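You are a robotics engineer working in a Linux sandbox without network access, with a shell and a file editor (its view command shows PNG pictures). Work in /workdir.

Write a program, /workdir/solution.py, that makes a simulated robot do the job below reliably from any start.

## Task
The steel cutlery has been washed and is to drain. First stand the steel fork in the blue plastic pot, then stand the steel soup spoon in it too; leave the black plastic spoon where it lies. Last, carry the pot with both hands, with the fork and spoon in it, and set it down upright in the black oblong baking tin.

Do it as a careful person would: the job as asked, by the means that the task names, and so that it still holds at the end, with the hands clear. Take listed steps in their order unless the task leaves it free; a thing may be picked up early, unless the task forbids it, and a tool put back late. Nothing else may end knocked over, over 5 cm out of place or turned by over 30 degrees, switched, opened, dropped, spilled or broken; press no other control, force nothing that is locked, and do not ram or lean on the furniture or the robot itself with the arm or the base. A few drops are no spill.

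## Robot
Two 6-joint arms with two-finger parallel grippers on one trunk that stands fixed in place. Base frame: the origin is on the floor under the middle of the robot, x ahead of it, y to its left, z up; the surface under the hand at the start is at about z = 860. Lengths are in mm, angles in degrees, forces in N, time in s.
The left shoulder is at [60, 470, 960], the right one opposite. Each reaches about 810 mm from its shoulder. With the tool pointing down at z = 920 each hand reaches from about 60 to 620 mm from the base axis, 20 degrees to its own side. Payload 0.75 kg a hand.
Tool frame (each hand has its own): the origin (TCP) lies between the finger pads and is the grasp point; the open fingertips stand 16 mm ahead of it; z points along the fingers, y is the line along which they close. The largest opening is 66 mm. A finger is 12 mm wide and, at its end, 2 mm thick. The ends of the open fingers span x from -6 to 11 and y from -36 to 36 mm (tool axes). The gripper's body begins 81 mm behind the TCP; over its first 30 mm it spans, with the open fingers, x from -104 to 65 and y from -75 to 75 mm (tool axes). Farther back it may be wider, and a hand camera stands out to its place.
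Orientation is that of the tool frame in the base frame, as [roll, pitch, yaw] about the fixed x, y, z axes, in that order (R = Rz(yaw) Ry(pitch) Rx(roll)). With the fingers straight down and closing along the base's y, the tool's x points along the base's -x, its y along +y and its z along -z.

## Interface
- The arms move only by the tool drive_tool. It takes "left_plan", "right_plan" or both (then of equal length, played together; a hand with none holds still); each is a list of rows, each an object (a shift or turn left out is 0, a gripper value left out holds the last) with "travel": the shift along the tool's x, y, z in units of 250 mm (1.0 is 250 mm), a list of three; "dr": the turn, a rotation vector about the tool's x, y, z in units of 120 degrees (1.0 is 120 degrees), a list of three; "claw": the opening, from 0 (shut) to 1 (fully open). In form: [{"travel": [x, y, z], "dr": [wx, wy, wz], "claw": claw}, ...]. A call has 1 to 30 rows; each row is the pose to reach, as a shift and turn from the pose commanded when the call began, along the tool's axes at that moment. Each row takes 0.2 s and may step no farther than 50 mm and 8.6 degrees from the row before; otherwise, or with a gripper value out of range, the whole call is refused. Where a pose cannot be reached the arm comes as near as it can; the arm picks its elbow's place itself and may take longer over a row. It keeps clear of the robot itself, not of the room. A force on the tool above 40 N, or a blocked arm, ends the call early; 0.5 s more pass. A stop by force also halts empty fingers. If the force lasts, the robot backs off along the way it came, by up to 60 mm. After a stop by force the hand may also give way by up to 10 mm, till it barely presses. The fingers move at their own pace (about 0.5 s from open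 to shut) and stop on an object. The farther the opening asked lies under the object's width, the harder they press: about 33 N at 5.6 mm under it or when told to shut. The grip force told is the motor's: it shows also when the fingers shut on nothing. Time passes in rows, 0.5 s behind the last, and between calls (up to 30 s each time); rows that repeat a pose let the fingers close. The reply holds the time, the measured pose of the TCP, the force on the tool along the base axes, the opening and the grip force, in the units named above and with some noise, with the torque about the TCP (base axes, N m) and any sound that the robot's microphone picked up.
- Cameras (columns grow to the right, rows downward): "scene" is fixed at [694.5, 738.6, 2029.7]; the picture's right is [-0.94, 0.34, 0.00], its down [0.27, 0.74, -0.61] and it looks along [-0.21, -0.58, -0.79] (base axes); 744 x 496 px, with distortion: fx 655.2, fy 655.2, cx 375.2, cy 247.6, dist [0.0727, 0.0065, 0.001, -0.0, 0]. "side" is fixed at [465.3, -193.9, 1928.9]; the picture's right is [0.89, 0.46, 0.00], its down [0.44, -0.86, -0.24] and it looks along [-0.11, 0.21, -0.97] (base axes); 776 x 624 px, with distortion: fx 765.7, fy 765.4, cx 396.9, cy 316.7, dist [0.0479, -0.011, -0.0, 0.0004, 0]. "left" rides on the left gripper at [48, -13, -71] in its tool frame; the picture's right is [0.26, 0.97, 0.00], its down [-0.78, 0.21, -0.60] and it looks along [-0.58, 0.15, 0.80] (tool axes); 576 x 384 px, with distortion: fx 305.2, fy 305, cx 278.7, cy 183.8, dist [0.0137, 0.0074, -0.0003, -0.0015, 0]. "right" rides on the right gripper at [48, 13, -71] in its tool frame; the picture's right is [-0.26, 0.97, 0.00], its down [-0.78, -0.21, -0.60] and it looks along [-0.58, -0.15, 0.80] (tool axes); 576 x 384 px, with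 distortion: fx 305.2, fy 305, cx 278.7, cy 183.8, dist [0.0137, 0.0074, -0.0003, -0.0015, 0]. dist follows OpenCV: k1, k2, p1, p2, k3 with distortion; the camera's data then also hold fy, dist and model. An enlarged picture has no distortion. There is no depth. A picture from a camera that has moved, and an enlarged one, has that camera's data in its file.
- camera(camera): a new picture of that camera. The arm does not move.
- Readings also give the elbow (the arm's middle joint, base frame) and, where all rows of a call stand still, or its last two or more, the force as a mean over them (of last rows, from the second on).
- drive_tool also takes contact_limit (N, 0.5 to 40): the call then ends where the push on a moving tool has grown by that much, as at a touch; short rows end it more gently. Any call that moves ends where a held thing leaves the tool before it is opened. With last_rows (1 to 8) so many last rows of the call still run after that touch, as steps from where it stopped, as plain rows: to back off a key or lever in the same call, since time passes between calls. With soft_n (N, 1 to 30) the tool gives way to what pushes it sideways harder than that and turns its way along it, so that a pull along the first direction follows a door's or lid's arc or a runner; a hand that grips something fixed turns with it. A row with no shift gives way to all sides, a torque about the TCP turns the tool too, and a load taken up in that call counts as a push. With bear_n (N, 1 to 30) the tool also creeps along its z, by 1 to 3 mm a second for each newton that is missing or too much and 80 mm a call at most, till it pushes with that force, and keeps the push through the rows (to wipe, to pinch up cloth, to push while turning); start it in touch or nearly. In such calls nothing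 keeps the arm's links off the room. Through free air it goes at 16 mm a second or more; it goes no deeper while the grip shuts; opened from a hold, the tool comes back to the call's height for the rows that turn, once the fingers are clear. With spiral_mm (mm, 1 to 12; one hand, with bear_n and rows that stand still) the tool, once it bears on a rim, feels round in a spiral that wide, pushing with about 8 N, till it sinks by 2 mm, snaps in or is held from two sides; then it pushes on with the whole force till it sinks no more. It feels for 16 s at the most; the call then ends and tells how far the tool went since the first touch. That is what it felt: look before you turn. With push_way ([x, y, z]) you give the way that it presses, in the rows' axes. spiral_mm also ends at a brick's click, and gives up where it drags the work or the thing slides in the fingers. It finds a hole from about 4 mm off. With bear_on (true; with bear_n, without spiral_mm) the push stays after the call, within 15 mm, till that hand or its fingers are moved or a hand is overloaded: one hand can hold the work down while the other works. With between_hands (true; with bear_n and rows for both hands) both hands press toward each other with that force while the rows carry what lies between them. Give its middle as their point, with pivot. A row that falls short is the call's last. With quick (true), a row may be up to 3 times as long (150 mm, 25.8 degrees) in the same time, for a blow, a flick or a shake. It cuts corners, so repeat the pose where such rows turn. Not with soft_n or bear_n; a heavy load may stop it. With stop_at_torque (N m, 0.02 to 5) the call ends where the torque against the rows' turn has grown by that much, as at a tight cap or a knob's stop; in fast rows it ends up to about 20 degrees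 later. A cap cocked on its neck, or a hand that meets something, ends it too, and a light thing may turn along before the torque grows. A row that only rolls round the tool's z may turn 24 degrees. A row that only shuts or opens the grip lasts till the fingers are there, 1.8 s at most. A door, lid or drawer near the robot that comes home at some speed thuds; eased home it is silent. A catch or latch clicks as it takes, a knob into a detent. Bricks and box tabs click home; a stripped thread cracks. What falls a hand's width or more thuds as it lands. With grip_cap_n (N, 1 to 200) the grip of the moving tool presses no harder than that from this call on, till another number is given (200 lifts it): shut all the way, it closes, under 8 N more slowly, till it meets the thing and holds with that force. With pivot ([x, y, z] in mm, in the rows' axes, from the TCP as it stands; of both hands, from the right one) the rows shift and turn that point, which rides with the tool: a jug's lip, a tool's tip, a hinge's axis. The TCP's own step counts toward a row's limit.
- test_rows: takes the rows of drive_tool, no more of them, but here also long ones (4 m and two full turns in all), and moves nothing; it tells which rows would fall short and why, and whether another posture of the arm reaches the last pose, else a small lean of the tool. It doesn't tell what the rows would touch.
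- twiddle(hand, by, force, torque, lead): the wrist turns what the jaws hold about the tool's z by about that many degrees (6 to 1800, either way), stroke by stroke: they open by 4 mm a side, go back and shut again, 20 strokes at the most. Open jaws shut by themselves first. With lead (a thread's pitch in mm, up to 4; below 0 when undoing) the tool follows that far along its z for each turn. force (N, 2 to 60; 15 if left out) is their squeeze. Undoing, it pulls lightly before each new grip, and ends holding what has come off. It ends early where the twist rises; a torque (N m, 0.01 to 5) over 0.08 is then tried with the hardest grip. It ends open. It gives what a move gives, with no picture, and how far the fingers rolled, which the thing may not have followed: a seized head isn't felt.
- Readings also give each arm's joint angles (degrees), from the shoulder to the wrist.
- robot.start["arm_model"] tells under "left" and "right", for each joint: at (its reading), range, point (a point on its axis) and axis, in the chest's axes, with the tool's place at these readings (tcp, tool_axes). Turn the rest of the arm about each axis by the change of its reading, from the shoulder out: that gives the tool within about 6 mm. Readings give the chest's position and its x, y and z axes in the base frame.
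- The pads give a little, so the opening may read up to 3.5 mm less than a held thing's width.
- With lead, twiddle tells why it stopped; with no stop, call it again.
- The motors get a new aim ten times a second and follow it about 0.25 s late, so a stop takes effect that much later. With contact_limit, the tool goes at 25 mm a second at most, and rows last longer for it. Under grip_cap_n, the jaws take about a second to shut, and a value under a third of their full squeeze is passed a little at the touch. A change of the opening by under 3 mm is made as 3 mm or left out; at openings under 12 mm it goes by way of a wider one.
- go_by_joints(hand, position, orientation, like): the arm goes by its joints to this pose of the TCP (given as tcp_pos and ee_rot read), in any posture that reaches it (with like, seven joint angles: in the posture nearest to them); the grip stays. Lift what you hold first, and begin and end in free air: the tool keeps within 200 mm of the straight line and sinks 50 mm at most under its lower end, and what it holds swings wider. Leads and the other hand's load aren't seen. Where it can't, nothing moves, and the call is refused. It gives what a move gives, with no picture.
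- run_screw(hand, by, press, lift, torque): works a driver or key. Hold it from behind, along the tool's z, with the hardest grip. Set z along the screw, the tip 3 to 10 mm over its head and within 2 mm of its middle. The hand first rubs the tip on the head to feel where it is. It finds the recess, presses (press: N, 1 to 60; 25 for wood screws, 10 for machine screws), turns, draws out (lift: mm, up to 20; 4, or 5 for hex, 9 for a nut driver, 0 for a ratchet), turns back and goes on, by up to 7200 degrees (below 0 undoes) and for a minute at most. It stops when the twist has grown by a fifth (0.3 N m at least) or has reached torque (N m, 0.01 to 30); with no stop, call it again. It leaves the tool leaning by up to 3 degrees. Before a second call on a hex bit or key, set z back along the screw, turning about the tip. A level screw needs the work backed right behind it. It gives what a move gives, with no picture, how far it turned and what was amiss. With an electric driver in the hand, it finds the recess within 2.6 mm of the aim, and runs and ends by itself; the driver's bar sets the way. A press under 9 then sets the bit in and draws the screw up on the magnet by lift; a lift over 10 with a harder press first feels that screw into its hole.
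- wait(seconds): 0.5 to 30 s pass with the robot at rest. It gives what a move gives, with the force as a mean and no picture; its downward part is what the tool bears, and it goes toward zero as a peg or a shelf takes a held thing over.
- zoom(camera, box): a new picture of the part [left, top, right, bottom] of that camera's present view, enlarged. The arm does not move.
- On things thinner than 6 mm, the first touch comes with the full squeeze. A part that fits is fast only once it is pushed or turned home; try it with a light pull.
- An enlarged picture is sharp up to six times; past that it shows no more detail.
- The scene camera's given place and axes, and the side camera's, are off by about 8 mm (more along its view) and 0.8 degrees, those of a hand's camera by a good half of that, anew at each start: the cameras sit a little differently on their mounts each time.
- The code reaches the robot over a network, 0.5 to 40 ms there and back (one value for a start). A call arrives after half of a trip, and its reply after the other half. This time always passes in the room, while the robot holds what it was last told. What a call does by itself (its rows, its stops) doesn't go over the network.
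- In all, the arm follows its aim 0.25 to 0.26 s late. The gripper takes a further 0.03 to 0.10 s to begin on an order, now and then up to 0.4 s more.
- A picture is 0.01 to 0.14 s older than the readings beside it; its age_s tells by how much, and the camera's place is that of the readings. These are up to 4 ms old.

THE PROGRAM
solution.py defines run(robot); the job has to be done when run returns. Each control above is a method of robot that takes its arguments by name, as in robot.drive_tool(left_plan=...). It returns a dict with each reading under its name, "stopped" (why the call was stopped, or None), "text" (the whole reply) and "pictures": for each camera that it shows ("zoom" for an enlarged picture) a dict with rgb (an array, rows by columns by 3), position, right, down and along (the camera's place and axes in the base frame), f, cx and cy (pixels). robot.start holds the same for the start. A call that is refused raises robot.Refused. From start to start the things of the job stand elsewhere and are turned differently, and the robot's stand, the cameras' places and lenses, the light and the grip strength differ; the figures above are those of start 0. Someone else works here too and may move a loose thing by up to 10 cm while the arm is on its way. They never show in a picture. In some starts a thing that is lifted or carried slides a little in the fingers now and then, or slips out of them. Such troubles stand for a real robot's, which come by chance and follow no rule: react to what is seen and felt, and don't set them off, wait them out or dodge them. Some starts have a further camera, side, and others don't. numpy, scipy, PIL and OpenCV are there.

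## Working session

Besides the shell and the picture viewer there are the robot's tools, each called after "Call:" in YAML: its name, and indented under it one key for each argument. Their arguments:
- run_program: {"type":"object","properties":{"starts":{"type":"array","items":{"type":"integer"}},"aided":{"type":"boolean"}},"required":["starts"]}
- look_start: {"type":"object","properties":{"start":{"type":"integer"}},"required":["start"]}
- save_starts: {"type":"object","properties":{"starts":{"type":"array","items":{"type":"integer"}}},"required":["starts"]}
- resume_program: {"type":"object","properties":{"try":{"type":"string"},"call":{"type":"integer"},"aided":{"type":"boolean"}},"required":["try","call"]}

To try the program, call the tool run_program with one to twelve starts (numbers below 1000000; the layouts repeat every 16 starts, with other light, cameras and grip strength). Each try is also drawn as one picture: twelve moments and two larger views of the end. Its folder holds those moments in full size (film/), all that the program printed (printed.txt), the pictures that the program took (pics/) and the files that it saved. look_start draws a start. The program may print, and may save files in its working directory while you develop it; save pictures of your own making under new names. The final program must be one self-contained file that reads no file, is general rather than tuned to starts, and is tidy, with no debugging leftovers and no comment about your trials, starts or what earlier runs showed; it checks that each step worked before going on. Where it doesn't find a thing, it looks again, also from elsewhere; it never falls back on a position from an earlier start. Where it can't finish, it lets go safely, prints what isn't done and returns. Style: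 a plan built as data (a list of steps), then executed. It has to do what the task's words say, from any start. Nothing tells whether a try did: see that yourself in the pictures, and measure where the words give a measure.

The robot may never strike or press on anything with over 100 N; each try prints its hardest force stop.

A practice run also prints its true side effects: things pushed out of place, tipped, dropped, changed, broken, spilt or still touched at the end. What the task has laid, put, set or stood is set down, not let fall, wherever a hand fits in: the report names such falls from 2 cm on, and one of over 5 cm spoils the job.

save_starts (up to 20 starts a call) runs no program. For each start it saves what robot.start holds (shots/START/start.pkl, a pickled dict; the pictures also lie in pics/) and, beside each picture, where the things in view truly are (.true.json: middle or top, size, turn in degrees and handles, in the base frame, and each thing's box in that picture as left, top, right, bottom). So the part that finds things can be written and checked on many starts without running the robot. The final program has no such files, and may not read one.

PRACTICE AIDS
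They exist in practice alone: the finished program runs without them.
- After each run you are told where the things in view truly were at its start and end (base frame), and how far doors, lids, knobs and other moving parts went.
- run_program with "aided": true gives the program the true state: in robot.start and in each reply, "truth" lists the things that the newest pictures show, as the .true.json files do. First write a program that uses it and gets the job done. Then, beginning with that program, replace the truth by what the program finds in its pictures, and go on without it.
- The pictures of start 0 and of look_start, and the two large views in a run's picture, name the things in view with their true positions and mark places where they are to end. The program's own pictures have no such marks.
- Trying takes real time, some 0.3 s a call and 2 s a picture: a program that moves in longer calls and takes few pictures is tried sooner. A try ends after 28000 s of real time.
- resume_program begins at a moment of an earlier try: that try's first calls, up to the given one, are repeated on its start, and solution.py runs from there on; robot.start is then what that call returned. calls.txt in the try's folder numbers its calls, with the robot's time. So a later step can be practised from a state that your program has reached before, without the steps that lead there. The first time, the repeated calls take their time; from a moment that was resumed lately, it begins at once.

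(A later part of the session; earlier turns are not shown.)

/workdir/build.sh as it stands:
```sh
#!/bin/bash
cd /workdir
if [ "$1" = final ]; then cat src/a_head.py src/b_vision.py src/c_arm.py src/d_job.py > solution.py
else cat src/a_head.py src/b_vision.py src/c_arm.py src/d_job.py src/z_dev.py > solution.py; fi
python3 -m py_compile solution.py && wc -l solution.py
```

```bash
cd /workdir && sed -n 1,400p src/d_job.py
```

```text
# ---------------------------------------------------------------- looking round

PARK = (120.0, 330.0, 1075.0)                  # the left hand's place; the right one's mirrors it
WAIT = (310.0, 340.0, 1130.0)                  # with a piece of cutlery in it
LOOKOUTS = ((190.0, 200.0, 0.0), (190.0, 30.0, 0.0), (340.0, 120.0, 0.0), (200.0, 300.0, 35.0))   # x, y, heading
LOOKOUT_Z = 1150.0
CLEAR_Z = 1060.0


class Job:
    """What the robot knows of the state of its work."""

    def __init__(self, robot):
        self.rig = Rig(robot)
        self.room = Room()
        self.held = None           # the piece of cutlery in a hand
        self.carry = None          # the pot between both hands
        self.pot_let_go = False
        self.pot_in_tin = False
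        self.vain_grasps = []      # those tried since a piece was last picked up

    def free_arms(self):
        return [arm for arm in self.rig.arms.values() if not self.carry and not self.load_of(arm)]

    def load_of(self, arm):
        return [self.held.points()] if self.held and self.held.arm is arm else []

    def rivals_of(self, kind):
        """The other pieces that may still lie on the counter."""
        return [other for other in OUTLINES if other != kind and other not in self.room.standing]


def mirrored_pose(arm, x, y, z, heading, pitch=0.0):
    return Pose(np.array([x, -arm.side * y, z]), pointing(-arm.side * heading, pitch))


def park(job, arm):
    """Take a hand out of the fixed cameras' way; with a load, it stays over the counter."""
    goal = mirrored_pose(arm, *(WAIT if job.load_of(arm) else PARK), -67.0)
    if norm(arm.forward(arm.aim).at - goal.at) > 15.0:
        job.rig.rise(arm, goal.at[2] - 15.0)
        job.rig.travel(arm, goal, job.room, job.load_of(arm))
        job.rig.anchor(arm)


def viewpoints(job):
    """Views of the counter, one after another: the fixed cameras', then the free hands' from high up."""
    rig = job.rig
    rig.wide = {camera: rig.look(camera) for camera in rig.fixed_cameras}
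    yield from rig.wide.items()
    for arm in job.free_arms():
        for x, y, heading in LOOKOUTS:
            rig.travel(arm, mirrored_pose(arm, x, y, LOOKOUT_Z, heading, 10.0), job.room, claw=1.0)
            yield arm.hand, rig.look(arm.hand)
        park(job, arm)


def sight(job, camera, view, kinds):
    """Where one view shows the pot, the tin and these pieces of cutlery."""
    pot = find_pot(view)
    hidden = [pot.place(POT_BODY)] if pot else []
    seen = {"pot": pot, "tin": find_tin(view.without(hidden, 2))}
    for kind in kinds:
        for guess in piece_places(view.without(hidden, 2), kind, WORK_AREA):
            surround = guess.place(box_points((-35, 225), (-40, 40), (0, 0), pitch=300))
            close = (camera in job.rig.wide and job.rig.look_closely(camera, surround)) or view
            seen[kind] = recognise(close.without(hidden, 4), kind, guess, job.rivals_of(kind))
            if seen[kind]:
                break
    return {name: pose for name, pose in seen.items() if pose}


def survey(job, needed, sought=(), glanced=()):
    """Look from one viewpoint after another till the things needed and sought are found; those glanced for
    are only looked for meanwhile.  What is seen of the pot and the tin goes into job.room."""
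    for arm in job.rig.arms.values():
        park(job, arm)
    found = {}
    for camera, view in viewpoints(job):
        kinds = [kind for kind in (*needed, *sought, *glanced) if kind in OUTLINES and kind not in found]
        seen = sight(job, camera, view, kinds)
        shift = found["pot"].at - seen["pot"].at if "pot" in found and "pot" in seen else np.zeros(3)
        found = {name: pose.shifted(shift) for name, pose in seen.items()} | found
        job.room.pot, job.room.tin = found.get("pot", job.room.pot), found.get("tin", job.room.tin)
        if all(name in found for name in (*needed, *sought)):
            break
    for arm in job.rig.arms.values():
        park(job, arm)
    missing = [name for name in needed if name not in found]
    if missing:
        raise Setback("cannot find the " + " or the ".join(missing))
    return found


def check_pot_has_stayed(job):
    """Raise a Setback if a fixed camera shows blue near the pot where the survey had none."""
    for camera, before in job.rig.wide.items():
        near = before.silhouette(job.room.pot.place(POT_BODY * [3.6, 3.6, 1.0])) > 0
        known = cv2.dilate(is_blue(before.rgb).astype(np.uint8), np.ones((9, 9), np.uint8)) > 0
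        fresh = is_blue(job.rig.look(camera).rgb) & near & ~known
        if fresh.sum() > 0.08 * before.silhouette(job.room.pot.place(POT_BODY)).sum():
            raise Setback("the pot has been moved")


def penalty(value, wanted, scale):
    """A cost that grows quickly as a value falls short of what is wanted."""
    return (np.maximum(wanted - value, 0.0) / scale) ** 2


def cramp(arm, poses):
    """A cost for coming near the joints' limits; infinite beyond them."""
    leeway = arm.leeway(poses)
    return penalty(leeway, 12.0, 7.0) if leeway > 3.0 else np.inf


def overreach(stretch):
    """A cost for a long reach, where the joints' friction reads as a large force."""
    return np.where(stretch < 590.0, penalty(520.0, stretch, 26.0), np.inf)


def strain(arm, poses):
    return cramp(arm, poses) + overreach(max(arm.stretch(pose) for pose in poses))


def cheapest(options):
    """Of pairs of a cost and a choice, the one that costs least; the choice is None if none can be done."""
    cost, choice = min(options, key=lambda option: option[0], default=(np.inf, None))
    return cost, choice if np.isfinite(cost) else None


def swept(poses, points):
    """Where points on the tool pass on the straight ways from pose to pose."""
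    return np.vstack([begin.toward(end, share).place(points) for begin, end in zip(poses, poses[1:])
                      for share in (0.25, 0.5, 0.75, 1.0)])


# ---------------------------------------------------------------- picking up the cutlery

PICK_GAP = 36.0
TOUCH_GAP = 27.0
HANDLE_GAPS = (2.0, 19.0)                      # what the opening reads with a handle between the fingers
PINCHES = (28, 35, 42, 49, 56, 80, 100, 118)   # from the end of the handle; the pot's depth allows up to 60
DETOUR = 16.0                                  # the cost of laying a piece down elsewhere first
FINGER_END = np.array([3.1, 0.0, FINGERTIP])


@dataclass
class Grasp:
    """A pinch across a lying handle, with the piece's head in the hand camera's view."""
    arm: Arm
    along: float         # from the end of the handle
    pitch: float
    skew: float = 0.0    # for where the wrist cannot turn all the way; the pads then turn the piece
    slant: float = 1.0   # 1 to come from behind the handle, which shows its end better; 0 to come straight down

    def in_hand(self, piece):
        return replace(self, skew=0.0).tool(piece).inverse().then(piece)

    def tool(self, piece, height=0.0, back=0.0):
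        axes = pointing(piece.heading + self.skew, self.pitch)
        corner = 5.3 * abs(np.sin(np.radians(self.pitch)))
        end = piece.place([self.along, 0, 0]) - level(piece.heading) * back + UP * (height + corner - PIECE_TOP)
        return Pose(end - axes @ FINGER_END, axes)

    def lookout(self, piece, height, pitch, slant):
        """A pose from which the whole piece is seen, swung toward the shoulder where the arm is too short."""
        back = slant * (30.0 + height * (0.3 + np.tan(np.radians(pitch))))
        tool = replace(self, pitch=pitch).tool(piece, height, back)
        point = piece.place([self.along, 0, 0])
        hinge = level(heading_of(self.arm.shoulder - point) + 90.0)
        poses = [Pose(point, turn(*hinge * angle)).then(tool.shifted(-point)) for angle in range(0, 31, 5)]
        return next((pose for pose in poses if self.arm.stretch(pose) < 530.0), poses[-1])

    def approach(self, piece):
        """The poses of the three looks on the way down, and that of the pinch."""
        return [self.lookout(piece, 150.0, 0.0, 1.0), self.lookout(piece, 45.0, min(self.pitch, 10.0), self.slant),
                self.tool(piece, 18.0), self.tool(piece)]

    def arc(self, piece):
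        """Poses that come down round a piece's tip to just over the pinch, drawing the tip along a little."""
        radius, angles = PIECE_LENGTH - self.along, np.radians(range(75, -1, -15))
        arc = [self.tool(piece, 20.0 + radius * np.sin(angle), 1.2 * radius * (np.cos(angle) - 1)) for angle in angles]
        return [arc[0].shifted(70.0 * UP), *arc]


@dataclass
class Held:
    kind: str
    arm: Arm
    in_hand: Pose
    swung: bool = False  # so far that its place in the fingers is not known

    @property
    def pinch(self):
        return self.in_hand.inverse().place(FINGER_END) * [1, 0, 0]

    def moved(self, swing, slide=0.0):
        """Its place in the hand, square between the pads, if its head sinks by this angle and it slides on so far."""
        x, _, z = self.in_hand.axes[:, 0]
        axes = about("y", np.degrees(np.arctan2(-z, x)) + swing)
        return Pose(self.in_hand.place(self.pinch) * [1, 0, 1] + axes @ ([slide, 0, 0] - self.pinch), axes)

    def points(self):
        points = box_points((0, PIECE_LENGTH), (-15, 15), (0, 0), pitch=20)
        return np.vstack([self.moved(swing).place(points) for swing in ((0, 35, 70, 105) if self.swung else (0,))])


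def choose_grasp(arms, piece, room, vain, clutter=np.zeros((0, 2))):
    """The grasp that keeps best clear of other things and is unlike vain ones.  Unless there is none such,
    it lets the hand go on into the pot."""
    options, hand = [], hand_points(PICK_GAP)
    for arm, along, pitch, skew, slant in product(arms, PINCHES, range(-30, 41, 10), (0, -11, 11), (1, 0)):
        grasp = Grasp(arm, along, pitch, skew, slant)
        beside = outside(np.abs(clutter[:, 0] - along) - 7.0, np.abs(clutter[:, 1]) - PICK_GAP / 2 - 5.0)
        cost = abs(along - 42) / 20 + abs(pitch - 10) / 15 + penalty(pitch, 0, 15) + abs(skew) / 4 + (1 - slant) / 2
        cost += sum((other.arm is arm) * 15 / (15 + abs(other.pitch - pitch)) for other in vain)
        options.append((cost + penalty(beside.min(initial=99.0), 7.0, 7.0) + DETOUR * (along > 60), grasp))
    least, best = np.inf, None
    for cost, grasp in sorted(options, key=lambda option: option[0]):
        if cost >= least:
            break
        poses = grasp.approach(piece)
        cost += strain(grasp.arm, poses)
        if cost < least:
            clearance = room.clearance(swept(poses, hand)).min()
            cost += penalty(clearance, 24.0, 7.5) if clearance > 3.0 else np.inf
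        if cost < least and grasp.along <= 60:
            cost += min(choose_heading(grasp.arm, grasp.in_hand(piece), room)[0], DETOUR)
        least, best = cheapest([(least, best), (cost, grasp)])
    if not best:
        raise Setback("no hand can get at the handle")
    return best


def lying(piece, along):
    """A fitted piece laid level about the place where it is to be gripped."""
    return Pose(piece.place([along, 0, 0]), turn(0, 0, piece.heading)).then(Pose(np.array([-along, 0.0, 0.0])))


def is_about_at(piece, expected):
    return norm(middle_of(piece) - middle_of(expected)) < 60.0 and abs(wrapped(piece.heading - expected.heading)) < 15.0


def home_in(job, kind):
    """Bring a hand just over a piece's handle, looking again at each height."""
    rig, vain = job.rig, list(job.vain_grasps)
    expected = survey(job, ("pot", kind))[kind]
    grasp = choose_grasp(rig.arms.values(), expected, job.room, vain)
    job.vain_grasps.append(grasp)
    arm = grasp.arm
    rig.travel(arm, grasp.approach(expected)[0], job.room, claw=1.0)
    view = rig.look(arm.hand)
    places = piece_places(view, kind, area_round(middle_of(expected), 170.0))
    pieces = (recognise(view, kind, guess, job.rivals_of(kind)) for guess in places)
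    piece = next((piece for piece in pieces if piece and is_about_at(piece, expected)), None)
    if not piece:
        raise Setback(f"the {kind} is not where it was seen")
    piece = lying(piece, grasp.along)
    grasp = choose_grasp([arm], piece, job.room.shifted(piece.at - expected.at), vain, clutter_beside(view, piece))
    for stage, spread in ((1, (15, 15, 8, 2, 3, 5)), (2, (2, 8, 2, 2, 3, 3))):
        check_pot_has_stayed(job)
        rig.settle({arm: grasp.approach(piece)[stage]}, claw=PICK_GAP / FULL_GAP)
        view = rig.look(arm.hand)
        fits = [fit_piece(view, kind, piece.then(Pose(np.array([x, y, 0.0]))), spread)
                for x, y in product((0.0, -spread[0], spread[0]), (0.0, -10.0, 10.0))]
        piece = best_of(fits, seen=0.4, support=0.68)
        if not piece:
            raise Setback(f"the {kind} is no longer under the hand")
        piece = lying(piece, grasp.along)
    return grasp, piece


def pick_up(job, kind):
    rig = job.rig
    grasp, piece = home_in(job, kind)
    arm = grasp.arm
    missing = arm.forward(arm.aim).at - arm.pose.at
    rig.move({arm: grasp.tool(piece, 8.0).shifted(missing)}, step=5.0, claw=TOUCH_GAP / FULL_GAP)
    if not rig.lower_to_touch([arm], 30.0):
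        raise Setback("the fingers did not find the counter")
    rig.hover(arm, 0.6)
    job.held = Held(kind, arm, grasp.in_hand(piece))
    rig.grip([arm], 0.0)
    check_grip(job)
    job.vain_grasps.clear()
    rig.move({arm: arm.forward(arm.aim).shifted(70.0 * UP)}, step=12.0)
    check_grip(job)


def check_grip(job):
    """Raise a Setback if the fingers have shut on nothing.  A piece lost over the pot may stand in it."""
    held, arm = job.held, job.held.arm
    if arm.gap > HANDLE_GAPS[1]:
        job.rig.grip([arm], 0.0)
    if arm.gap < HANDLE_GAPS[0]:
        job.held = None
        head = arm.pose.then(held.in_hand).place([PIECE_LENGTH, 0, 0])
        if norm((head - job.room.pot.at)[:2]) < 2.0 * POT_RADIUS and arm.pose.at[2] > COUNTER_Z + POT_HEIGHT:
            job.rig.rise(arm, LOOKOUT_Z, step=12.0)
            note_standing(job, held.kind, heading_of(arm.pose.axes[:, 2]), sought=[held.kind])
        raise Setback(f"the {held.kind} is not in the hand")


def choose_rest(job):
    """The way down to the barest place on the counter that the hand with the piece reaches with ease."""
    held = job.held
    places = [on_counter(x, y, heading, PIECE_TOP).shifted(-level(heading) * PIECE_LENGTH / 2)
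              for x, y, heading in product(range(280, 491, 30), range(-300, 301, 30), range(-120, 121, 20))]
    lines = [place.place(box_points((0, PIECE_LENGTH + 15.0), (0, 0), (0, 0), pitch=8)) for place in places]
    costs = penalty(Overhead(job.rig.wide["scene"], WORK_AREA, 0.0, 2.0).room_at(lines).min(1), 60.0, 11.0)
    grasp, body = Grasp(held.arm, held.pinch[0], 40.0), np.vstack([hand_points(PICK_GAP), held.points()])
    least, best = np.inf, None
    for cost, place in sorted(zip(costs, places), key=lambda option: option[0]):
        if cost >= least:
            break
        poses = grasp.arc(place)
        cost += strain(held.arm, poses)
        if cost < least:
            cost += penalty(job.room.clearance(np.vstack([pose.place(body) for pose in poses])).min(), 50.0, 12.0)
        least, best = cheapest([(least, best), (cost, poses)])
    if not best:
        raise Setback(f"there is no place for the {held.kind}")
    return best


def lay_down(job):
    """Lay the piece that is held on the counter.  Coming down in an arc folds it back if it has swung."""
    rig, held, arm = job.rig, job.held, job.held.arm
    survey(job, ("pot",))
    check_grip(job)
    above, *arc = choose_rest(job)
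    rig.travel(arm, above, job.room, [held.points()])
    for pose in arc:
        rig.move({arm: pose}, step=12.0, hold=0)
    rig.lower_to_touch([arm], 45.0)
    rig.grip([arm], PICK_GAP / FULL_GAP)
    job.held = None


# ---------------------------------------------------------------- standing the cutlery in the pot

FRONT_X = 280.0                                # a piece is held beyond this, so as to be over the counter
SEATS = ((16.0, 0.0), (20.0, -24.0))           # for the first and second piece: its lean, and its tip's place


def insertion(in_hand, pot, heading, count):
    """Tool poses that put a piece head first into the pot, leaning toward the heading, away from the hand:
    with its tip over the pot's mouth, within it, and on its floor."""
    lean, seat = SEATS[count]
    axes = turn(0, 0, heading + 180.0) @ turn(0, 90.0 - lean, 0)
    places = ((-2.0, POT_HEIGHT + 22.0), (0.25 * seat - 2.0, POT_HEIGHT - 25.0), (seat, POT_FLOOR))
    tips = [pot.at + level(heading) * ahead + UP * height for ahead, height in places]
    return [Pose(tip - axes[:, 0] * PIECE_LENGTH, axes).then(in_hand.inverse()) for tip in tips]


def choose_heading(arm, in_hand, room):
    """The cost and heading of the best insertion.  The handles are to lean one way, clear of the hands."""
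    wished = next(iter(room.standing.values()), 0.0)
    options, points = [], hand_points(PICK_GAP)
    for heading in range(-90, 91, 15):
        poses = insertion(in_hand, room.pot, heading, len(room.standing))
        cost = abs(wrapped(heading - wished)) / 25 + strain(arm, poses)
        if np.isfinite(cost):
            hand = poses[-1].place(points)
            clearance = min(replace(room, standing={}).clearance(hand).min(), hand[:, 2].min() - COUNTER_Z)
            options.append((cost + penalty(clearance, 16.0, 5.0) if clearance > 4.0 else np.inf, heading))
    return cheapest(options)


def find_load(view, held):
    """The held piece's place in the hand; None if it has swung too far from the last known one to be sure of."""
    known = held.arm.pose.then(held.in_hand)
    fits = [fit_outline(view, held.arm.pose.then(held.moved(swing, slide)), piece_border(held.kind), any_edge,
                        (6, 0.5, 1, 2, 4, 0.8), (4, 2.5, 1.5), held.pinch)
            for swing, slide in product(range(-7, 43, 7), (0, -10, 10))]
    fit = max((fit for fit in fits if fit.good(0.25, 0.58)), default=None,
              key=lambda fit: fit.support + 0.15 * fit.contrast - norm(middle_of(fit.pose) - middle_of(known)) / 220)
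    if fit and known.inverse().then(fit.pose).tilt < 19.0:
        return held.arm.pose.inverse().then(fit.pose)
    return None


def look_at_load(job):
    """A view from the hand that holds a piece, from which the piece's place in the fingers is renewed."""
    held, arm = job.held, job.held.arm
    check_grip(job)
    view = job.rig.look(arm.hand)
    in_hand = find_load(view, held)
    if not in_hand:
        held.swung = True
        raise Setback(f"the {held.kind} has swung in the fingers")
    held.in_hand = in_hand
    return view.without([arm.pose.then(held.in_hand).place(part) for part in PIECE_PARTS[held.kind]], 4)


def upright_about(pot, height):
    """A fitted pot stood upright about the point of its axis at this height."""
    return Pose(pot.place([0, 0, height]) - UP * height)
```

```bash
cd /workdir && sed -n 401,800p src/d_job.py; cat src/z_dev.py; cat tr.sh
```

```text
def pot_lookout(job, view, mouth, heading):
    """A pose near the one over the pot's mouth from which the camera sees the pot past the fingers."""
    arm = job.held.arm
    body = np.vstack([job.held.points(), hand_points(arm.gap)])
    marks = job.room.pot.place(np.vstack([ring(POT_RADIUS + 28.0, POT_HEIGHT, 48), POT_BODY[::4]]))
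    options = []
    for dip, back, aside, up in product(range(0, 76, 15), range(0, 151, 50), range(-120, 121, 30), (25, 60)):
        shift = level(heading + 90.0) * aside - level(heading) * back + UP * up
        pose = Pose(mouth.at + shift, mouth.axes @ turn(0, -dip, 0))
        seen = sample(view.clear, view.project(arm.pose.then(pose.inverse()).place(marks))[None]).mean()
        if seen > 0.25:
            cost = norm(shift) / 800 + dip / 400 + strain(arm, [pose, pose.toward(mouth, 0.5), mouth]) / 20
            cost += penalty(middle_of(pose.then(job.held.in_hand))[0], FRONT_X, 90.0)
            options.append((cost - min(seen, 0.7), pose))
    for cost, pose in sorted(options, key=lambda option: option[0]):
        clearances = (job.room.clearance(points).min() for points in
                      (pose.place(body), swept([pose, pose.toward(mouth, 0.7)], body)))
        if np.isfinite(cost) and all(gap > least for gap, least in zip(clearances, (25.0, 12.0))):
            return pose
    return mouth.shifted(40.0 * UP - 30.0 * level(heading))


def check_pot_is_at(job, view, pot):
    """Raise a Setback, with the hand drawn up and the pot found anew, unless the view shows the pot there."""
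    if pot is None or pot_mismatch(view, pot) > 0.3:
        job.rig.rise(job.held.arm, LOOKOUT_Z + 20.0, step=12.0)
        survey(job, ("pot",))
        raise Setback("the pot is not under the hand")


def note_standing(job, kind, heading, **looks):
    """Count a piece that has left the hand at the pot as standing in it, unless it is seen lying."""
    job.room.standing[kind] = heading
    if kind in survey(job, ("pot",), **looks):
        del job.room.standing[kind]
        raise Setback(f"the {kind} lies beside the pot")


def stand_in_pot(job, kind):
    rig, held, arm, count = job.rig, job.held, job.held.arm, len(job.room.standing)
    rig.grip([arm], 0.0)
    check_grip(job)
    head_z = arm.pose.then(held.in_hand).place([PIECE_LENGTH, 0, 0])[2]
    rig.rise(arm, max(CLEAR_Z, arm.pose.at[2] + COUNTER_Z + POT_HEIGHT + 30.0 - head_z))
    view = None if held.swung else look_at_load(job)
    heading = choose_heading(arm, held.in_hand, job.room)[1]
    if held.swung or heading is None:
        lay_down(job)
        raise Setback(f"this grip on the {kind} will not do")
    mouth = insertion(held.in_hand, job.room.pot, heading, count)[0]
    rig.travel(arm, pot_lookout(job, view, mouth, heading), job.room, [held.points()])
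    view = look_at_load(job)
    pot = pot_near(view, job.room.pot)
    check_pot_is_at(job, view, pot)
    pot = upright_about(pot, POT_HEIGHT)
    for stage, step in ((0, 20.0), (1, 10.0)):
        for _ in range(3):
            rig.settle({arm: insertion(held.in_hand, pot, heading, count)[stage]}, step=step, within=4.0)
            view = look_at_load(job)
            pot = upright_about(pot_by_rim(view, pot) or pot, POT_HEIGHT)
            check_pot_is_at(job, view, pot)
            tip = arm.pose.then(held.in_hand).place([PIECE_LENGTH, 0, 0])
            if norm((tip - pot.at)[:2]) < 20.0:
                break
    missing = arm.forward(arm.aim).at - arm.pose.at
    rig.move({arm: insertion(held.in_hand, pot, heading, count)[2].shifted(missing + 12.0 * UP)}, step=10.0)
    check_grip(job)
    rig.lower_to_touch([arm], 42.0)
    check_pot_is_at(job, look_at_load(job), pot)
    rig.grip([arm], PICK_GAP / FULL_GAP)
    job.held, job.room.standing[kind] = None, heading
    rig.move({arm: arm.forward(arm.aim).shifted(45.0 * UP - 40.0 * level(heading))}, step=12.0, claw=1.0)
    rig.move({arm: arm.forward(arm.aim).shifted(70.0 * UP)})
    note_standing(job, kind, heading, glanced=[kind])


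# ---------------------------------------------------------------- carrying the pot

GRIP_HEIGHT = 84.0
GRIP_PITCH = 65.0
GRIP_REACH = 33.5          # how far from the pot's axis a hand's open fingertips meet its wall
GRIP_GAP = 62.0
SQUEEZE = (8.0, 12.0)       # the least and the usual force between the hands
FORCE_ROOM = 31.0          # a reading that keeps well short of the robot's stop
LIFT = TIN_HEIGHT + 20.0
STAND_OFF = 70.0
SPOT_RANGE = np.array([82.0, 54.0])            # how far from the tin's middle the pot may be set down


def cradle(pot, heading, back=0.0):
    """The tool pose in which both open fingertips touch the pot's wall, or stand so far back from it."""
    axes = pointing(heading, GRIP_PITCH)
    return pot.then(Pose(UP * GRIP_HEIGHT - level(heading) * (GRIP_REACH + back) - axes @ FINGER_END, axes))


@dataclass
class Carry:
    """The pot pressed between the fingertips of the two hands."""
    headings: dict       # from where each hand presses, in the pot's axes
    aims: dict           # the tool poses aimed at, in the pot's axes
    stood: dict          # the standing pot as each hand's camera showed it
    tins: dict           # the tin as each fixed camera showed it
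    origin: Pose         # where the pot was taken, by the fixed cameras
    pot: Pose            # where it is meant to be, by the fixed cameras
    offset: np.ndarray   # from a place by the fixed cameras to the same place by the arms' readings
    force: float = SQUEEZE[1]
    slid: float = 0.0    # how far the pot has slid down between the fingers

    @property
    def across(self):
        """The way from the left hand to the right one."""
        left, right = self.headings.values()
        return self.pot.axes @ level(heading_of(level(left) - level(right)))

    @property
    def height(self):
        return self.pot.at[2] - COUNTER_Z

    def goals(self):
        return {arm: self.pot.shifted(self.offset).then(aim) for arm, aim in self.aims.items()}

    def trim(self, arm, shift):
        self.aims[arm] = self.aims[arm].shifted(np.clip(shift, -7.0, 7.0) @ self.pot.axes)

    def squeeze(self):
        """Press the hands together, less hard where the joints' friction leaves no room in the force readings."""
        excess = max(norm(arm.force) for arm in self.headings) - FORCE_ROOM
        self.force = float(np.clip(self.force - max(excess, -2.0), *SQUEEZE))
        for arm in self.headings:
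            arm.push = -arm.side * self.force * self.across

    def relax(self, share):
        """Let the aims follow the hands where the pot holds them apart, so that only the squeeze bears on it."""
        left, right = (arm.pose.at - goal.at for arm, goal in self.goals().items())
        for arm in self.headings:
            self.trim(arm, share / 2 * arm.side * (right - left) * [1, 1, 0])


def choose_spot(headings, pot, tin):
    """The cost and pose of the best spot in the tin: as near its middle as both arms reach with ease.
    The pot may be turned on the way, which lets the farther arm reach straighter."""
    grid = np.array(list(product(np.linspace(-1, 1, 9), np.linspace(-1, 1, 7))))
    places = tin.place(np.pad(grid * SPOT_RANGE, ((0, 0), (0, 1)))) * [1, 1, 0] + UP * COUNTER_Z
    begin, options = on_counter(*pot.at[:2], pot.heading), []
    for twist in (-30.0, -15.0, 0.0, 15.0, 30.0):
        costs = norm(grid) ** 2 + abs(twist) / 40
        for arm, heading in headings.items():
            tool = cradle(Pose(LIFT * UP), heading + twist)
            costs += overreach(arm.stretch(Pose(tool.at + places, tool.axes)))
        spot = Pose(places[costs.argmin()], turn(0, 0, twist))
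        way = [begin.toward(spot, share).shifted(LIFT * UP) for share in np.linspace(0, 1, 6)] + [spot]
        cramps = (cramp(arm, [cradle(pose, heading) for pose in way] + [cradle(spot, heading, 40.0)])
                  for arm, heading in headings.items())
        options.append((costs.min() + sum(cramps), spot))
    return cheapest(options)


def choose_headings(rig, room):
    """From where each hand is to come at the pot: as nearly opposite as the arms' reach allows."""
    options = []
    for left, right in product(range(-110, -39, 10), range(40, 111, 10)):
        headings = dict(zip(rig.arms.values(), (left, right)))
        cost = ((180 - right + left) / 36) ** 2 if 130 <= right - left <= 180 else np.inf
        for arm, heading in headings.items():
            back = cradle(room.pot, heading, STAND_OFF)
            cost += strain(arm, [back.shifted(110.0 * UP), back.shifted(55.0 * UP), back, cradle(room.pot, heading)])
        if np.isfinite(cost):
            options.append((cost + choose_spot(headings, room.pot, room.tin)[0], headings))
    headings = cheapest(options)[1]
    if not headings:
        raise Setback("the two hands cannot reach both the pot and the tin")
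    return headings


def pot_in_cradle(rig, arm, back=0.0, slid=0.0):
    """The pot as a hand's camera shows it at the fingertips, or so far before them; or None."""
    view, expected = rig.look(arm.hand), arm.pose.then(cradle(Pose(np.zeros(3)), 0.0, back).inverse())
    fits = [fit_outline(view, expected.shifted(UP * z), body_border(POT_BODY), pot_edge, (5, 5, 8, 8, 8, 0.01),
                        (12, 8, 5, 3, 2, 1.5), (0, 0, GRIP_HEIGHT)) for z in (-slid, -slid - 12.0)]
    return best_of(fits, seen=0.25, support=0.55)


def take_pot(job, _):
    rig = job.rig
    survey(job, ("pot", "tin"))
    headings = choose_headings(rig, job.room)
    pots = dict.fromkeys(headings, job.room.pot)
    for arm, heading in headings.items():
        rig.travel(arm, cradle(pots[arm], heading, STAND_OFF).shifted(110.0 * UP), job.room, claw=1.0)
    for back in (STAND_OFF, 30.0):
        check_pot_has_stayed(job)
        rig.settle({arm: cradle(pots[arm], heading, back) for arm, heading in headings.items()})
        for arm in headings:
            pot = pot_near(rig.look(arm.hand), pots[arm])
            if not pot:
                raise Setback(f"the pot is not before the {arm.hand} hand")
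            pots[arm] = upright_about(pot, GRIP_HEIGHT)
    rig.settle({arm: cradle(pots[arm], heading, 10.0) for arm, heading in headings.items()}, step=8.0,
               claw=GRIP_GAP / FULL_GAP)
    stood = {arm: pot_in_cradle(rig, arm, 10.0) for arm in headings}
    if not all(stood.values()):
        back_away(rig, headings)
        raise Setback("the pot is not between the hands")
    tins = {camera: find_tin(view.without([job.room.pot.place(POT_BODY)], 4)) for camera, view in rig.wide.items()}
    origin, middle = on_counter(*job.room.pot.at[:2]), np.mean([pot.at for pot in pots.values()], 0)
    aims = {arm: arm.forward(arm.aim).shifted(level(heading) * 8.0 - middle) for arm, heading in headings.items()}
    job.carry = carry = Carry(headings, aims, stood, tins, origin, origin, middle - origin.at)
    rig.move(carry.goals(), step=3.0)
    for _ in range(3):
        carry.relax(0.8)
        carry.squeeze()
        for arm, goal in carry.goals().items():
            arm.aim = arm.line(goal, 10.0)[-1]         # not as a move, so that the friction stays taken up inward
        rig.move(carry.goals(), hold=2)


def back_away(rig, headings):
    for arm in headings:
        arm.push = np.zeros(3)
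    rig.grip(headings, 1.0)
    rig.move({arm: arm.forward(arm.aim).shifted(8.0 * UP - 45.0 * level(heading_of(arm.pose.axes[:, 2])))
              for arm in headings}, step=8.0)


def let_go_of_pot(job):
    carry, job.carry, job.pot_let_go = job.carry, None, True
    job.room.pot = on_counter(*carry.pot.at[:2])
    back_away(job.rig, carry.headings)


def steady_pot(job):
    """Look at the pot from both hands, and trim their aims so that it hangs upright where it is meant to."""
    carry = job.carry
    pots = {arm: pot for arm in carry.headings if (pot := pot_in_cradle(job.rig, arm, slid=carry.slid))}
    carry.relax(0.6)
    if not pots:
        if min(arm.grip_force for arm in carry.headings) > 1.0:
            return
        let_go_of_pot(job)
        raise Setback("the pot is no longer between the hands")
    tips = [pot.inverse().then(arm.pose).place(FINGER_END) for arm, pot in pots.items()]
    carry.slid = np.mean(tips, 0)[2] - GRIP_HEIGHT
    leans = [pot.axes[:, 2] - carry.pot.axes @ carry.stood[arm].axes[:, 2] for arm, pot in pots.items()]
    moves = [pot.place(UP * GRIP_HEIGHT) - carry.stood[arm].place(UP * GRIP_HEIGHT) for arm, pot in pots.items()]
    miss = carry.pot.at - carry.origin.at - np.mean(moves, 0)
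    lean = np.mean(leans, 0) @ carry.across
    for arm in carry.headings:
        carry.trim(arm, 0.5 * miss + 0.6 * arm.side * GRIP_REACH * lean * UP)


def shift_pot(job, goal, stride):
    """Carry the pot to a pose in short moves."""
    carry, begin = job.carry, job.carry.pot
    count = int(max(norm(goal.at - begin.at) / stride, abs(goal.heading - begin.heading) / 6.0)) + 1
    for share in np.linspace(0, 1, count + 1)[1:]:
        carry.pot = begin.toward(goal, share)
        carry.squeeze()
        job.rig.move(carry.goals(), step=stride / 3, hold=0)
        steady_pot(job)


def raised(pot, height):
    return on_counter(*pot.at[:2], pot.heading, height)


def check_tin_has_stayed(job):
    """Raise a Setback, with its new place noted, if a fixed camera shows the tin elsewhere past the arms."""
    carry = job.carry
    for camera, before in carry.tins.items():
        view = job.rig.look(camera).without([carry.pot.place(POT_BODY)], 6)
        tin = before and (best_of([fit_tin(view, before, (8, 4, 3))], seen=0.25, support=0.82) or find_tin(view))
        if tin:
            twist = wrapped(2 * (tin.heading - before.heading)) / 2
            if norm(tin.at - before.at) < 12.0 and abs(twist) < 6.0:
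                return
            job.room.tin = Pose(job.room.tin.at + tin.at - before.at, turn(0, 0, job.room.tin.heading + twist))
            carry.tins = {camera: tin}
            raise Setback("the tin has been moved")


def set_pot_down(job):
    """Lower the pot till it stands, which shows in the fingers' sliding down its wall, and let go."""
    carry = job.carry
    if carry.height > 20.0:
        shift_pot(job, raised(carry.pot, 20.0), 12.0)
    hung = carry.slid
    while carry.slid > hung - 3.5 and carry.height > -12.0:
        shift_pot(job, raised(carry.pot, carry.height - 4.0), 5.0)
    let_go_of_pot(job)


def put_pot_back(job):
    shift_pot(job, raised(job.carry.pot, LIFT), 12.0)
    shift_pot(job, raised(job.carry.origin, LIFT), 28.0)
    set_pot_down(job)


def carry_pot(job, _):
    carry = job.carry
    spot = choose_spot(carry.headings, carry.pot, job.room.tin)[1]
    if not spot:
        put_pot_back(job)
        raise Setback("the tin is out of reach with this hold on the pot")
    if norm((spot.at - carry.pot.at)[:2]) > 1.0:
        shift_pot(job, raised(carry.pot, max(carry.height, 15.0)), 8.0)
        if carry.slid > 11.0 and carry.height < 20.0:
            set_pot_down(job)
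            raise Setback("the pot slides between the fingers")
        shift_pot(job, raised(carry.pot, LIFT), 14.0)
        shift_pot(job, raised(spot, LIFT), 28.0)
    for height in (TIN_HEIGHT + 5.0, 20.0):
        check_tin_has_stayed(job)
        shift_pot(job, raised(spot, height), 12.0)
    check_tin_has_stayed(job)
    set_pot_down(job)


def look_over(job, _):
    found = survey(job, ("pot", "tin"))
    place = found["tin"].inverse().place(found["pot"].at)
    job.pot_in_tin = job.pot_let_go = bool(np.all(np.abs(place[:2]) < TIN_HALF - 30.0))
    if not job.pot_in_tin:
        raise Setback("it stands elsewhere")


# ---------------------------------------------------------------- the plan

def is_taken_up(job, kind):
    return kind in job.room.standing or bool(job.held and job.held.kind == kind)


@dataclass(frozen=True)
class Step:
    says: str
    act: Callable
    thing: str
    done: Callable
    tries: int = 14


PLAN = [
    Step("pick up the fork", pick_up, "fork", is_taken_up),
    Step("stand the fork in the pot", stand_in_pot, "fork", lambda job, kind: kind in job.room.standing),
    Step("pick up the spoon", pick_up, "spoon", is_taken_up),
    Step("stand the spoon in the pot", stand_in_pot, "spoon", lambda job, kind: kind in job.room.standing),
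    Step("take the pot in both hands", take_pot, "pot", lambda job, _: job.pot_let_go or job.carry is not None),
    Step("set the pot down in the tin", carry_pot, "pot", lambda job, _: job.pot_let_go),
    Step("see the pot stand in the tin", look_over, "pot", lambda job, _: job.pot_in_tin),
]


def steps_left(job):
    return [step for step in PLAN if not step.done(job, step.thing)]


def attempt(job, says, act, *arguments):
    try:
        act(job, *arguments)
    except (Setback, job.rig.robot.Refused) as setback:
        print(f"Could not {says}: {setback}.")
        job.rig.fixed_cameras.reverse()


def run(robot):
    """Always go on with the first step whose result does not hold, so that what was lost is done again."""
    job, tries = Job(robot), Counter()
    while steps_left(job):
        step = steps_left(job)[0]
        tries[step] += 1
        if tries[step] > step.tries:
            break
        attempt(job, step.says, step.act, step.thing)
    undone = "; ".join(step.says for step in steps_left(job))
    if job.held:
        attempt(job, f"lay the {job.held.kind} down", lay_down)
    for says, act in (("put the pot back", put_pot_back), ("set the pot down", set_pot_down)):
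        if job.carry:
            attempt(job, says, act)
    for arm in job.free_arms():
        attempt(job, f"take the {arm.hand} hand away", park, arm)
    print(f"Not done: {undone}." if undone else "The pot stands in the tin with the fork and the spoon in it.")


# ================================================================ DEV ONLY
import pickle as _pickle, traceback as _tb, sys as _sys
np.set_printoptions(precision=1, suppress=True, linewidth=200)
_real_run = run
_N = [0]
_LOG = open('trace.txt', 'w')
_print = print
def print(*a, **k):
    k.pop('file', None); _print(*a, file=_LOG, flush=True, **k)
    t = ' '.join(str(x) for x in a)
    if t.startswith(('Could not', 'Not done', 'The pot stands', 'STOP', 'SOUND', 'RESULT', 'Traceback')): _print(f'[{_N[0]}]', t[:1500] if t.startswith('Trace') else t[:230])
def _fmt(v):
    if isinstance(v, Pose): return f"<{v.at} h{v.heading:.0f} t{v.tilt:.1f}>"
    if isinstance(v, Fit): return f"Fit({_fmt(v.pose)} seen {v.seen:.2f} sup {v.support:.2f})"
    if isinstance(v, Grasp): return f"Grasp({v.arm.hand} s{v.along} a{v.pitch})"
    if isinstance(v, Arm): return v.hand
    if isinstance(v, dict): return '{' + ', '.join(f"{_fmt(k)}: {_fmt(x)}" for k, x in v.items()) + '}'
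    if isinstance(v, (tuple, list)): return '(' + ', '.join(_fmt(x) for x in v) + ')'
    if isinstance(v, float): return f"{v:.2f}"
    return str(v)[:60]
def _trace(name):
    f = globals()[name]
    def g(*a, **k):
        r = f(*a, **k)
        extra = ''
        if name == 'best_of':
            extra = _sys._getframe(1).f_code.co_name + ' ' + ' '.join(f"{x.seen:.2f}/{x.support:.2f}" for x in a[0])
        print(f"   [{_N[0]}] {name} {extra} {[x for x in a if isinstance(x, str)]} -> {_fmt(r)}")
        return r
    globals()[name] = g
for _n in ('best_of', 'recognise', 'survey', 'choose_grasp', 'choose_headings', 'pot_mismatch', 'pot_lookout', 'pot_by_rim', 'find_pot'): _trace(_n)
_send = Rig.send
def _send2(self, rows, options):
    try: _send(self, rows, options)
    finally:
        f = _sys._getframe(2)
        names = []
        while f and f.f_code.co_name != 'attempt': names.append(f.f_code.co_name); f = f.f_back
        for arm in rows[0]:
            r = self.robot.last; aim = arm.forward(arm.aim)
            print(f"[{_N[0]}] t={r['time']} {'<'.join(names[:3])} {arm.hand[0]} n={len(rows)} p={arm.pose.at} d={arm.pose.at - aim.at} dR={turn_of(arm.pose.axes @ aim.axes.T)} F={r[arm.hand + '_contact_force']} gap={arm.gap} g={r[arm.hand + '_gripper_force']}" + (' ' + str(r.get('sound')) if r.get('sound') else ''))
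Rig.send = _send2
_steady = steady_pot
def steady_pot(job):
    c = job.carry; before = {a: p.at.copy() for a, p in c.aims.items()}
    _steady(job)
    print(f"   [{_N[0]}] steady meant={c.pot.at} h{c.pot.heading:.0f} force {c.force:.1f} slid {c.slid:.1f} trims", [(p.at - before[a]) @ c.pot.axes.T for a, p in c.aims.items()])
_attempt = attempt
def attempt(job, says, act, *a):
    print('==', says); _attempt(job, says, act, *a)
class _Proxy:
    def __init__(s, robot): s.r = robot; s.start = robot.start; s.Refused = robot.Refused; s.log = []; s.last = robot.start; s.truth = {}
    def __getattr__(s, name):
        def call(**k):
            _N[0] += 1
            try: r = getattr(s.r, name)(**k)
            except s.Refused as e:
                s.log.append((name, k, str(e))); raise
            s.log.append((name, k, r)); s.last = r
            if r.get('stopped'): print('STOP', r['text'][:400].replace('\n', ' | '))
            if 'heard' in r['text'] or 'sound' in r['text']: print('SOUND', [l for l in r['text'].split('\n') if 'heard' in l or 'sound' in l])
            if name in ('camera', 'zoom'):
                for t in r.get('truth') or []:
                    if t['name'] not in ('fork', 'soup spoon', 'salad spoon', 'cutlery pot', 'pie tin'): continue
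                    v = (t.get('centre'), t.get('yaw'), t.get('tilt'))
                    if s.truth.get(t['name']) != v:
                        s.truth[t['name']] = v; print(f"      TRUTH [{_N[0]}] {t['name']} {v} {t.get('foot_top_z')}")
            return r
        return call
def run(robot):
    p = _Proxy(robot)
    try: _real_run(p)
    except Exception: print(_tb.format_exc())
    if getattr(robot, 'replay', False) is not True:
        import io
        def slim(r):
            if not isinstance(r, dict) or not r.get('pictures'): return r
            return {**r, 'pictures': {c: {**q, 'rgb': cv2.imencode('.png', np.asarray(q['rgb']))[1] if False else None} for c, q in r['pictures'].items()}}
        _pickle.dump((slim(p.start), [(n, k, slim(r)) for n, k, r in p.log]), open('log.pkl', 'wb'))
#!/bin/bash
# tr.sh run from to : the trace between two call numbers
python3 - "$@" <<'P'
import sys,re
run,a,b=sys.argv[1],int(sys.argv[2]),int(sys.argv[3]); skip=sys.argv[4] if len(sys.argv)>4 else 'lower_to_touch|hover'; n=0
for l in open(f'/workdir/runs/{run}/trace.txt'):
    m=re.search(r'\[(\d+)\] ',l[:22])
    if m: n=int(m.group(1))
    if a<=n<=b and not re.search(skip,l): print(re.sub(r' dR=\[.*?\]','',re.sub(r' +',' ',l.rstrip()))[:190])
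P
```

```bash
cd /workdir && ./build.sh && cp -r src src_018
```

```text
1761 solution.py
```

Call:
run_program:
  starts: [3,4,7,14,15]
  aided: true

```text
start 3: the program ran to its end; ended at 379 s after 302 calls; force stops 0; side effects: none; picture: runs/018_start3/film.png
truly, at the start (base frame, mm): fork middle [309.0, 127.0, 863.0], turned 104.0 degrees; cutlery pot middle [302.0, -37.0, 918.0], turned -100.0 degrees; soup spoon middle [366.0, -187.0, 863.0], turned -35.0 degrees; pie tin middle [646.0, -33.0, 877.0], turned 78.0 degrees; salad spoon middle [380.0, 300.0, 863.0], turned -90.0 degrees
truly, at the end (base frame, mm): fork middle [600.0, -53.0, 947.0], turned 173.0 degrees; cutlery pot middle [577.0, -57.0, 922.0], turned -114.0 degrees; soup spoon middle [592.0, -68.0, 946.0], turned 164.0 degrees; pie tin middle [646.0, -33.0, 877.0], turned 78.0 degrees; salad spoon middle [380.0, 300.0, 863.0], turned -90.0 degrees
truly, parts that move: utensil drawer slides from 0 (shut) to 351 (open) mm: 0 at the start, 0 to 0 on the way, 0 at the end; cutlery drawer slides from 0 (shut) to 351 (open) mm: 0 at the start, 0 to 0 on the way, 0 at the end
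[168] STOP time: 232.9 | left_tcp_pos: [265.7, -5.6, 980.0] | left_ee_rot: [-178.5, 64.6, 112.1] | left_contact_force: [1.6, -1.6, 3.4] | left_wrist_torque: [0.48, 0.07, 0.16] | left_finger_gap: 61.9 | left_gripper_force: 1.2 | left_joi
[168] Could not set the pot down in the tin: stopped in row 4 (left hand): the held thing left the tool; the commanded pose is now the measured one.
[173] Could not set the pot down in the tin: the pot is no longer between the hands.
[184] Could not see the pot stand in the tin: it stands elsewhere.
[206] STOP time: 304.8 | left_tcp_pos: [249.6, -4.4, 952.2] | left_ee_rot: [-179.1, 64.3, 101.4] | left_contact_force: [-1.4, 3.3, -1.0] | left_wrist_torque: [-0.22, 0.08, -0.07] | left_finger_gap: 62.3 | left_gripper_force: 1.2 | left_
[206] Could not take the pot in both hands: stopped in row 2 (right hand): the held thing left the tool; the commanded pose is now the measured one.
[302] The pot stands in the tin with the fork and the spoon in it.

start 4: the program ran to its end; ended at 282 s after 242 calls; force stops 0; side effects: none; picture: runs/018_start4/film.png
truly, at the start (base frame, mm): fork middle [304.0, 112.0, 863.0], turned -4.0 degrees; cutlery pot middle [356.0, 0.0, 918.0], turned -90.0 degrees; soup spoon middle [311.0, -199.0, 863.0], turned -2.0 degrees; pie tin middle [554.0, -65.0, 877.0], turned -95.0 degrees; salad spoon middle [326.0, 300.0, 863.0], turned -90.0 degrees
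truly, at the end (base frame, mm): fork middle [555.0, -63.0, 946.0], turned 159.0 degrees; cutlery pot middle [534.0, -64.0, 922.0], turned -89.0 degrees; soup spoon middle [551.0, -61.0, 947.0], turned -160.0 degrees; pie tin middle [554.0, -65.0, 877.0], turned -95.0 degrees; salad spoon middle [326.0, 300.0, 863.0], turned -90.0 degrees; mug middle [377.0, 607.0, 905.0], turned -100.0 degrees
truly, parts that move: utensil drawer slides from 0 (shut) to 351 (open) mm: 0 at the start, 0 to 0 on the way, 0 at the end; cutlery drawer slides from 0 (shut) to 351 (open) mm: 0 at the start, 0 to 0 on the way, 0 at the end
[242] The pot stands in the tin with the fork and the spoon in it.

start 7: the program ran to its end; ended at 302 s after 254 calls; force stops 0; side effects: none; picture: runs/018_start7/film.png
truly, at the start (base frame, mm): fork middle [281.0, 168.0, 863.0], turned -171.0 degrees; cutlery pot middle [353.0, 50.0, 918.0], turned -90.0 degrees; soup spoon middle [319.0, -172.0, 863.0], turned -15.0 degrees; pie tin middle [596.0, 170.0, 877.0], turned -67.0 degrees; salad spoon middle [323.0, 350.0, 863.0], turned -90.0 degrees
truly, at the end (base frame, mm): fork middle [587.0, 78.0, 945.0], turned 127.0 degrees; cutlery pot middle [571.0, 90.0, 922.0], turned -101.0 degrees; soup spoon middle [576.0, 67.0, 948.0], turned 141.0 degrees; pie tin middle [596.0, 170.0, 877.0], turned -67.0 degrees; salad spoon middle [323.0, 350.0, 863.0], turned -90.0 degrees
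truly, parts that move: utensil drawer slides from 0 (shut) to 351 (open) mm: 0 at the start, 0 to 0 on the way, 0 at the end; cutlery drawer slides from 0 (shut) to 351 (open) mm: 0 at the start, 0 to 0 on the way, 0 at the end; towel drawer slides from 0 (shut) to 351 (open) mm: 0 at the start, 0 to 0 on the way, 0 at the end
[254] The pot stands in the tin with the fork and the spoon in it.

start 14: the program ran to its end; ended at 279 s after 248 calls; force stops 0; side effects: none; picture: runs/018_start14/film.png
truly, at the start (base frame, mm): fork middle [263.0, 169.0, 863.0], turned -154.0 degrees; cutlery pot middle [366.0, 50.0, 918.0], turned -90.0 degrees; soup spoon middle [313.0, -117.0, 863.0], turned 67.0 degrees; pie tin middle [588.0, 65.0, 877.0], turned 104.0 degrees; salad spoon middle [336.0, 350.0, 863.0], turned -90.0 degrees; drinking bottle cap middle [600.0, 510.0, 1077.0], turned -90.0 degrees
truly, at the end (base frame, mm): fork middle [552.0, 43.0, 945.0], turned 144.0 degrees; cutlery pot middle [533.0, 50.0, 922.0], turned -108.0 degrees; soup spoon middle [543.0, 66.0, 945.0], turned -137.0 degrees; pie tin middle [588.0, 65.0, 877.0], turned 104.0 degrees; salad spoon middle [336.0, 350.0, 863.0], turned -90.0 degrees
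[248] The pot stands in the tin with the fork and the spoon in it.

start 15: the program ran to its end; ended at 349 s after 280 calls; force stops 0; side effects: none; picture: runs/018_start15/film.png
truly, at the start (base frame, mm): fork middle [289.0, 191.0, 863.0], turned -169.0 degrees; cutlery pot middle [386.0, -48.0, 918.0], turned -153.0 degrees; soup spoon middle [244.0, 46.0, 863.0], turned 77.0 degrees; pie tin middle [611.0, -80.0, 877.0], turned -95.0 degrees; salad spoon middle [347.0, 350.0, 863.0], turned -90.0 degrees
truly, at the end (base frame, mm): fork middle [572.0, -67.0, 945.0], turned 168.0 degrees; cutlery pot middle [554.0, -56.0, 922.0], turned -157.0 degrees; soup spoon middle [574.0, -54.0, 947.0], turned 155.0 degrees; pie tin middle [611.0, -80.0, 877.0], turned -95.0 degrees; salad spoon middle [347.0, 350.0, 863.0], turned -90.0 degrees
truly, parts that move: cutlery drawer slides from 0 (shut) to 351 (open) mm: 0 at the start, 0 to 0 on the way, 0 at the end; utensil drawer slides from 0 (shut) to 351 (open) mm: 0 at the start, 0 to 0 on the way, 0 at the end
[16] Could not pick up the fork: the fork is no longer under the hand.
[46] STOP time: 71.5 | left_tcp_pos: [401.8, 206.7, 946.6] | left_ee_rot: [-179.7, -0.2, 6.1] | left_contact_force: [-4.5, 3.2, -3.1] | left_wrist_torque: [-0.15, -0.28, 0.0] | left_finger_gap: 0.0 | left_gripper_force: 24.8 | left_joi
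[46] Could not pick up the fork: stopped in row 8 (left hand): the held thing left the tool; the commanded pose is now the measured one.
[47] Could not stand the fork in the pot: the fork is not in the hand.
[280] The pot stands in the tin with the fork and the spoon in it.
```

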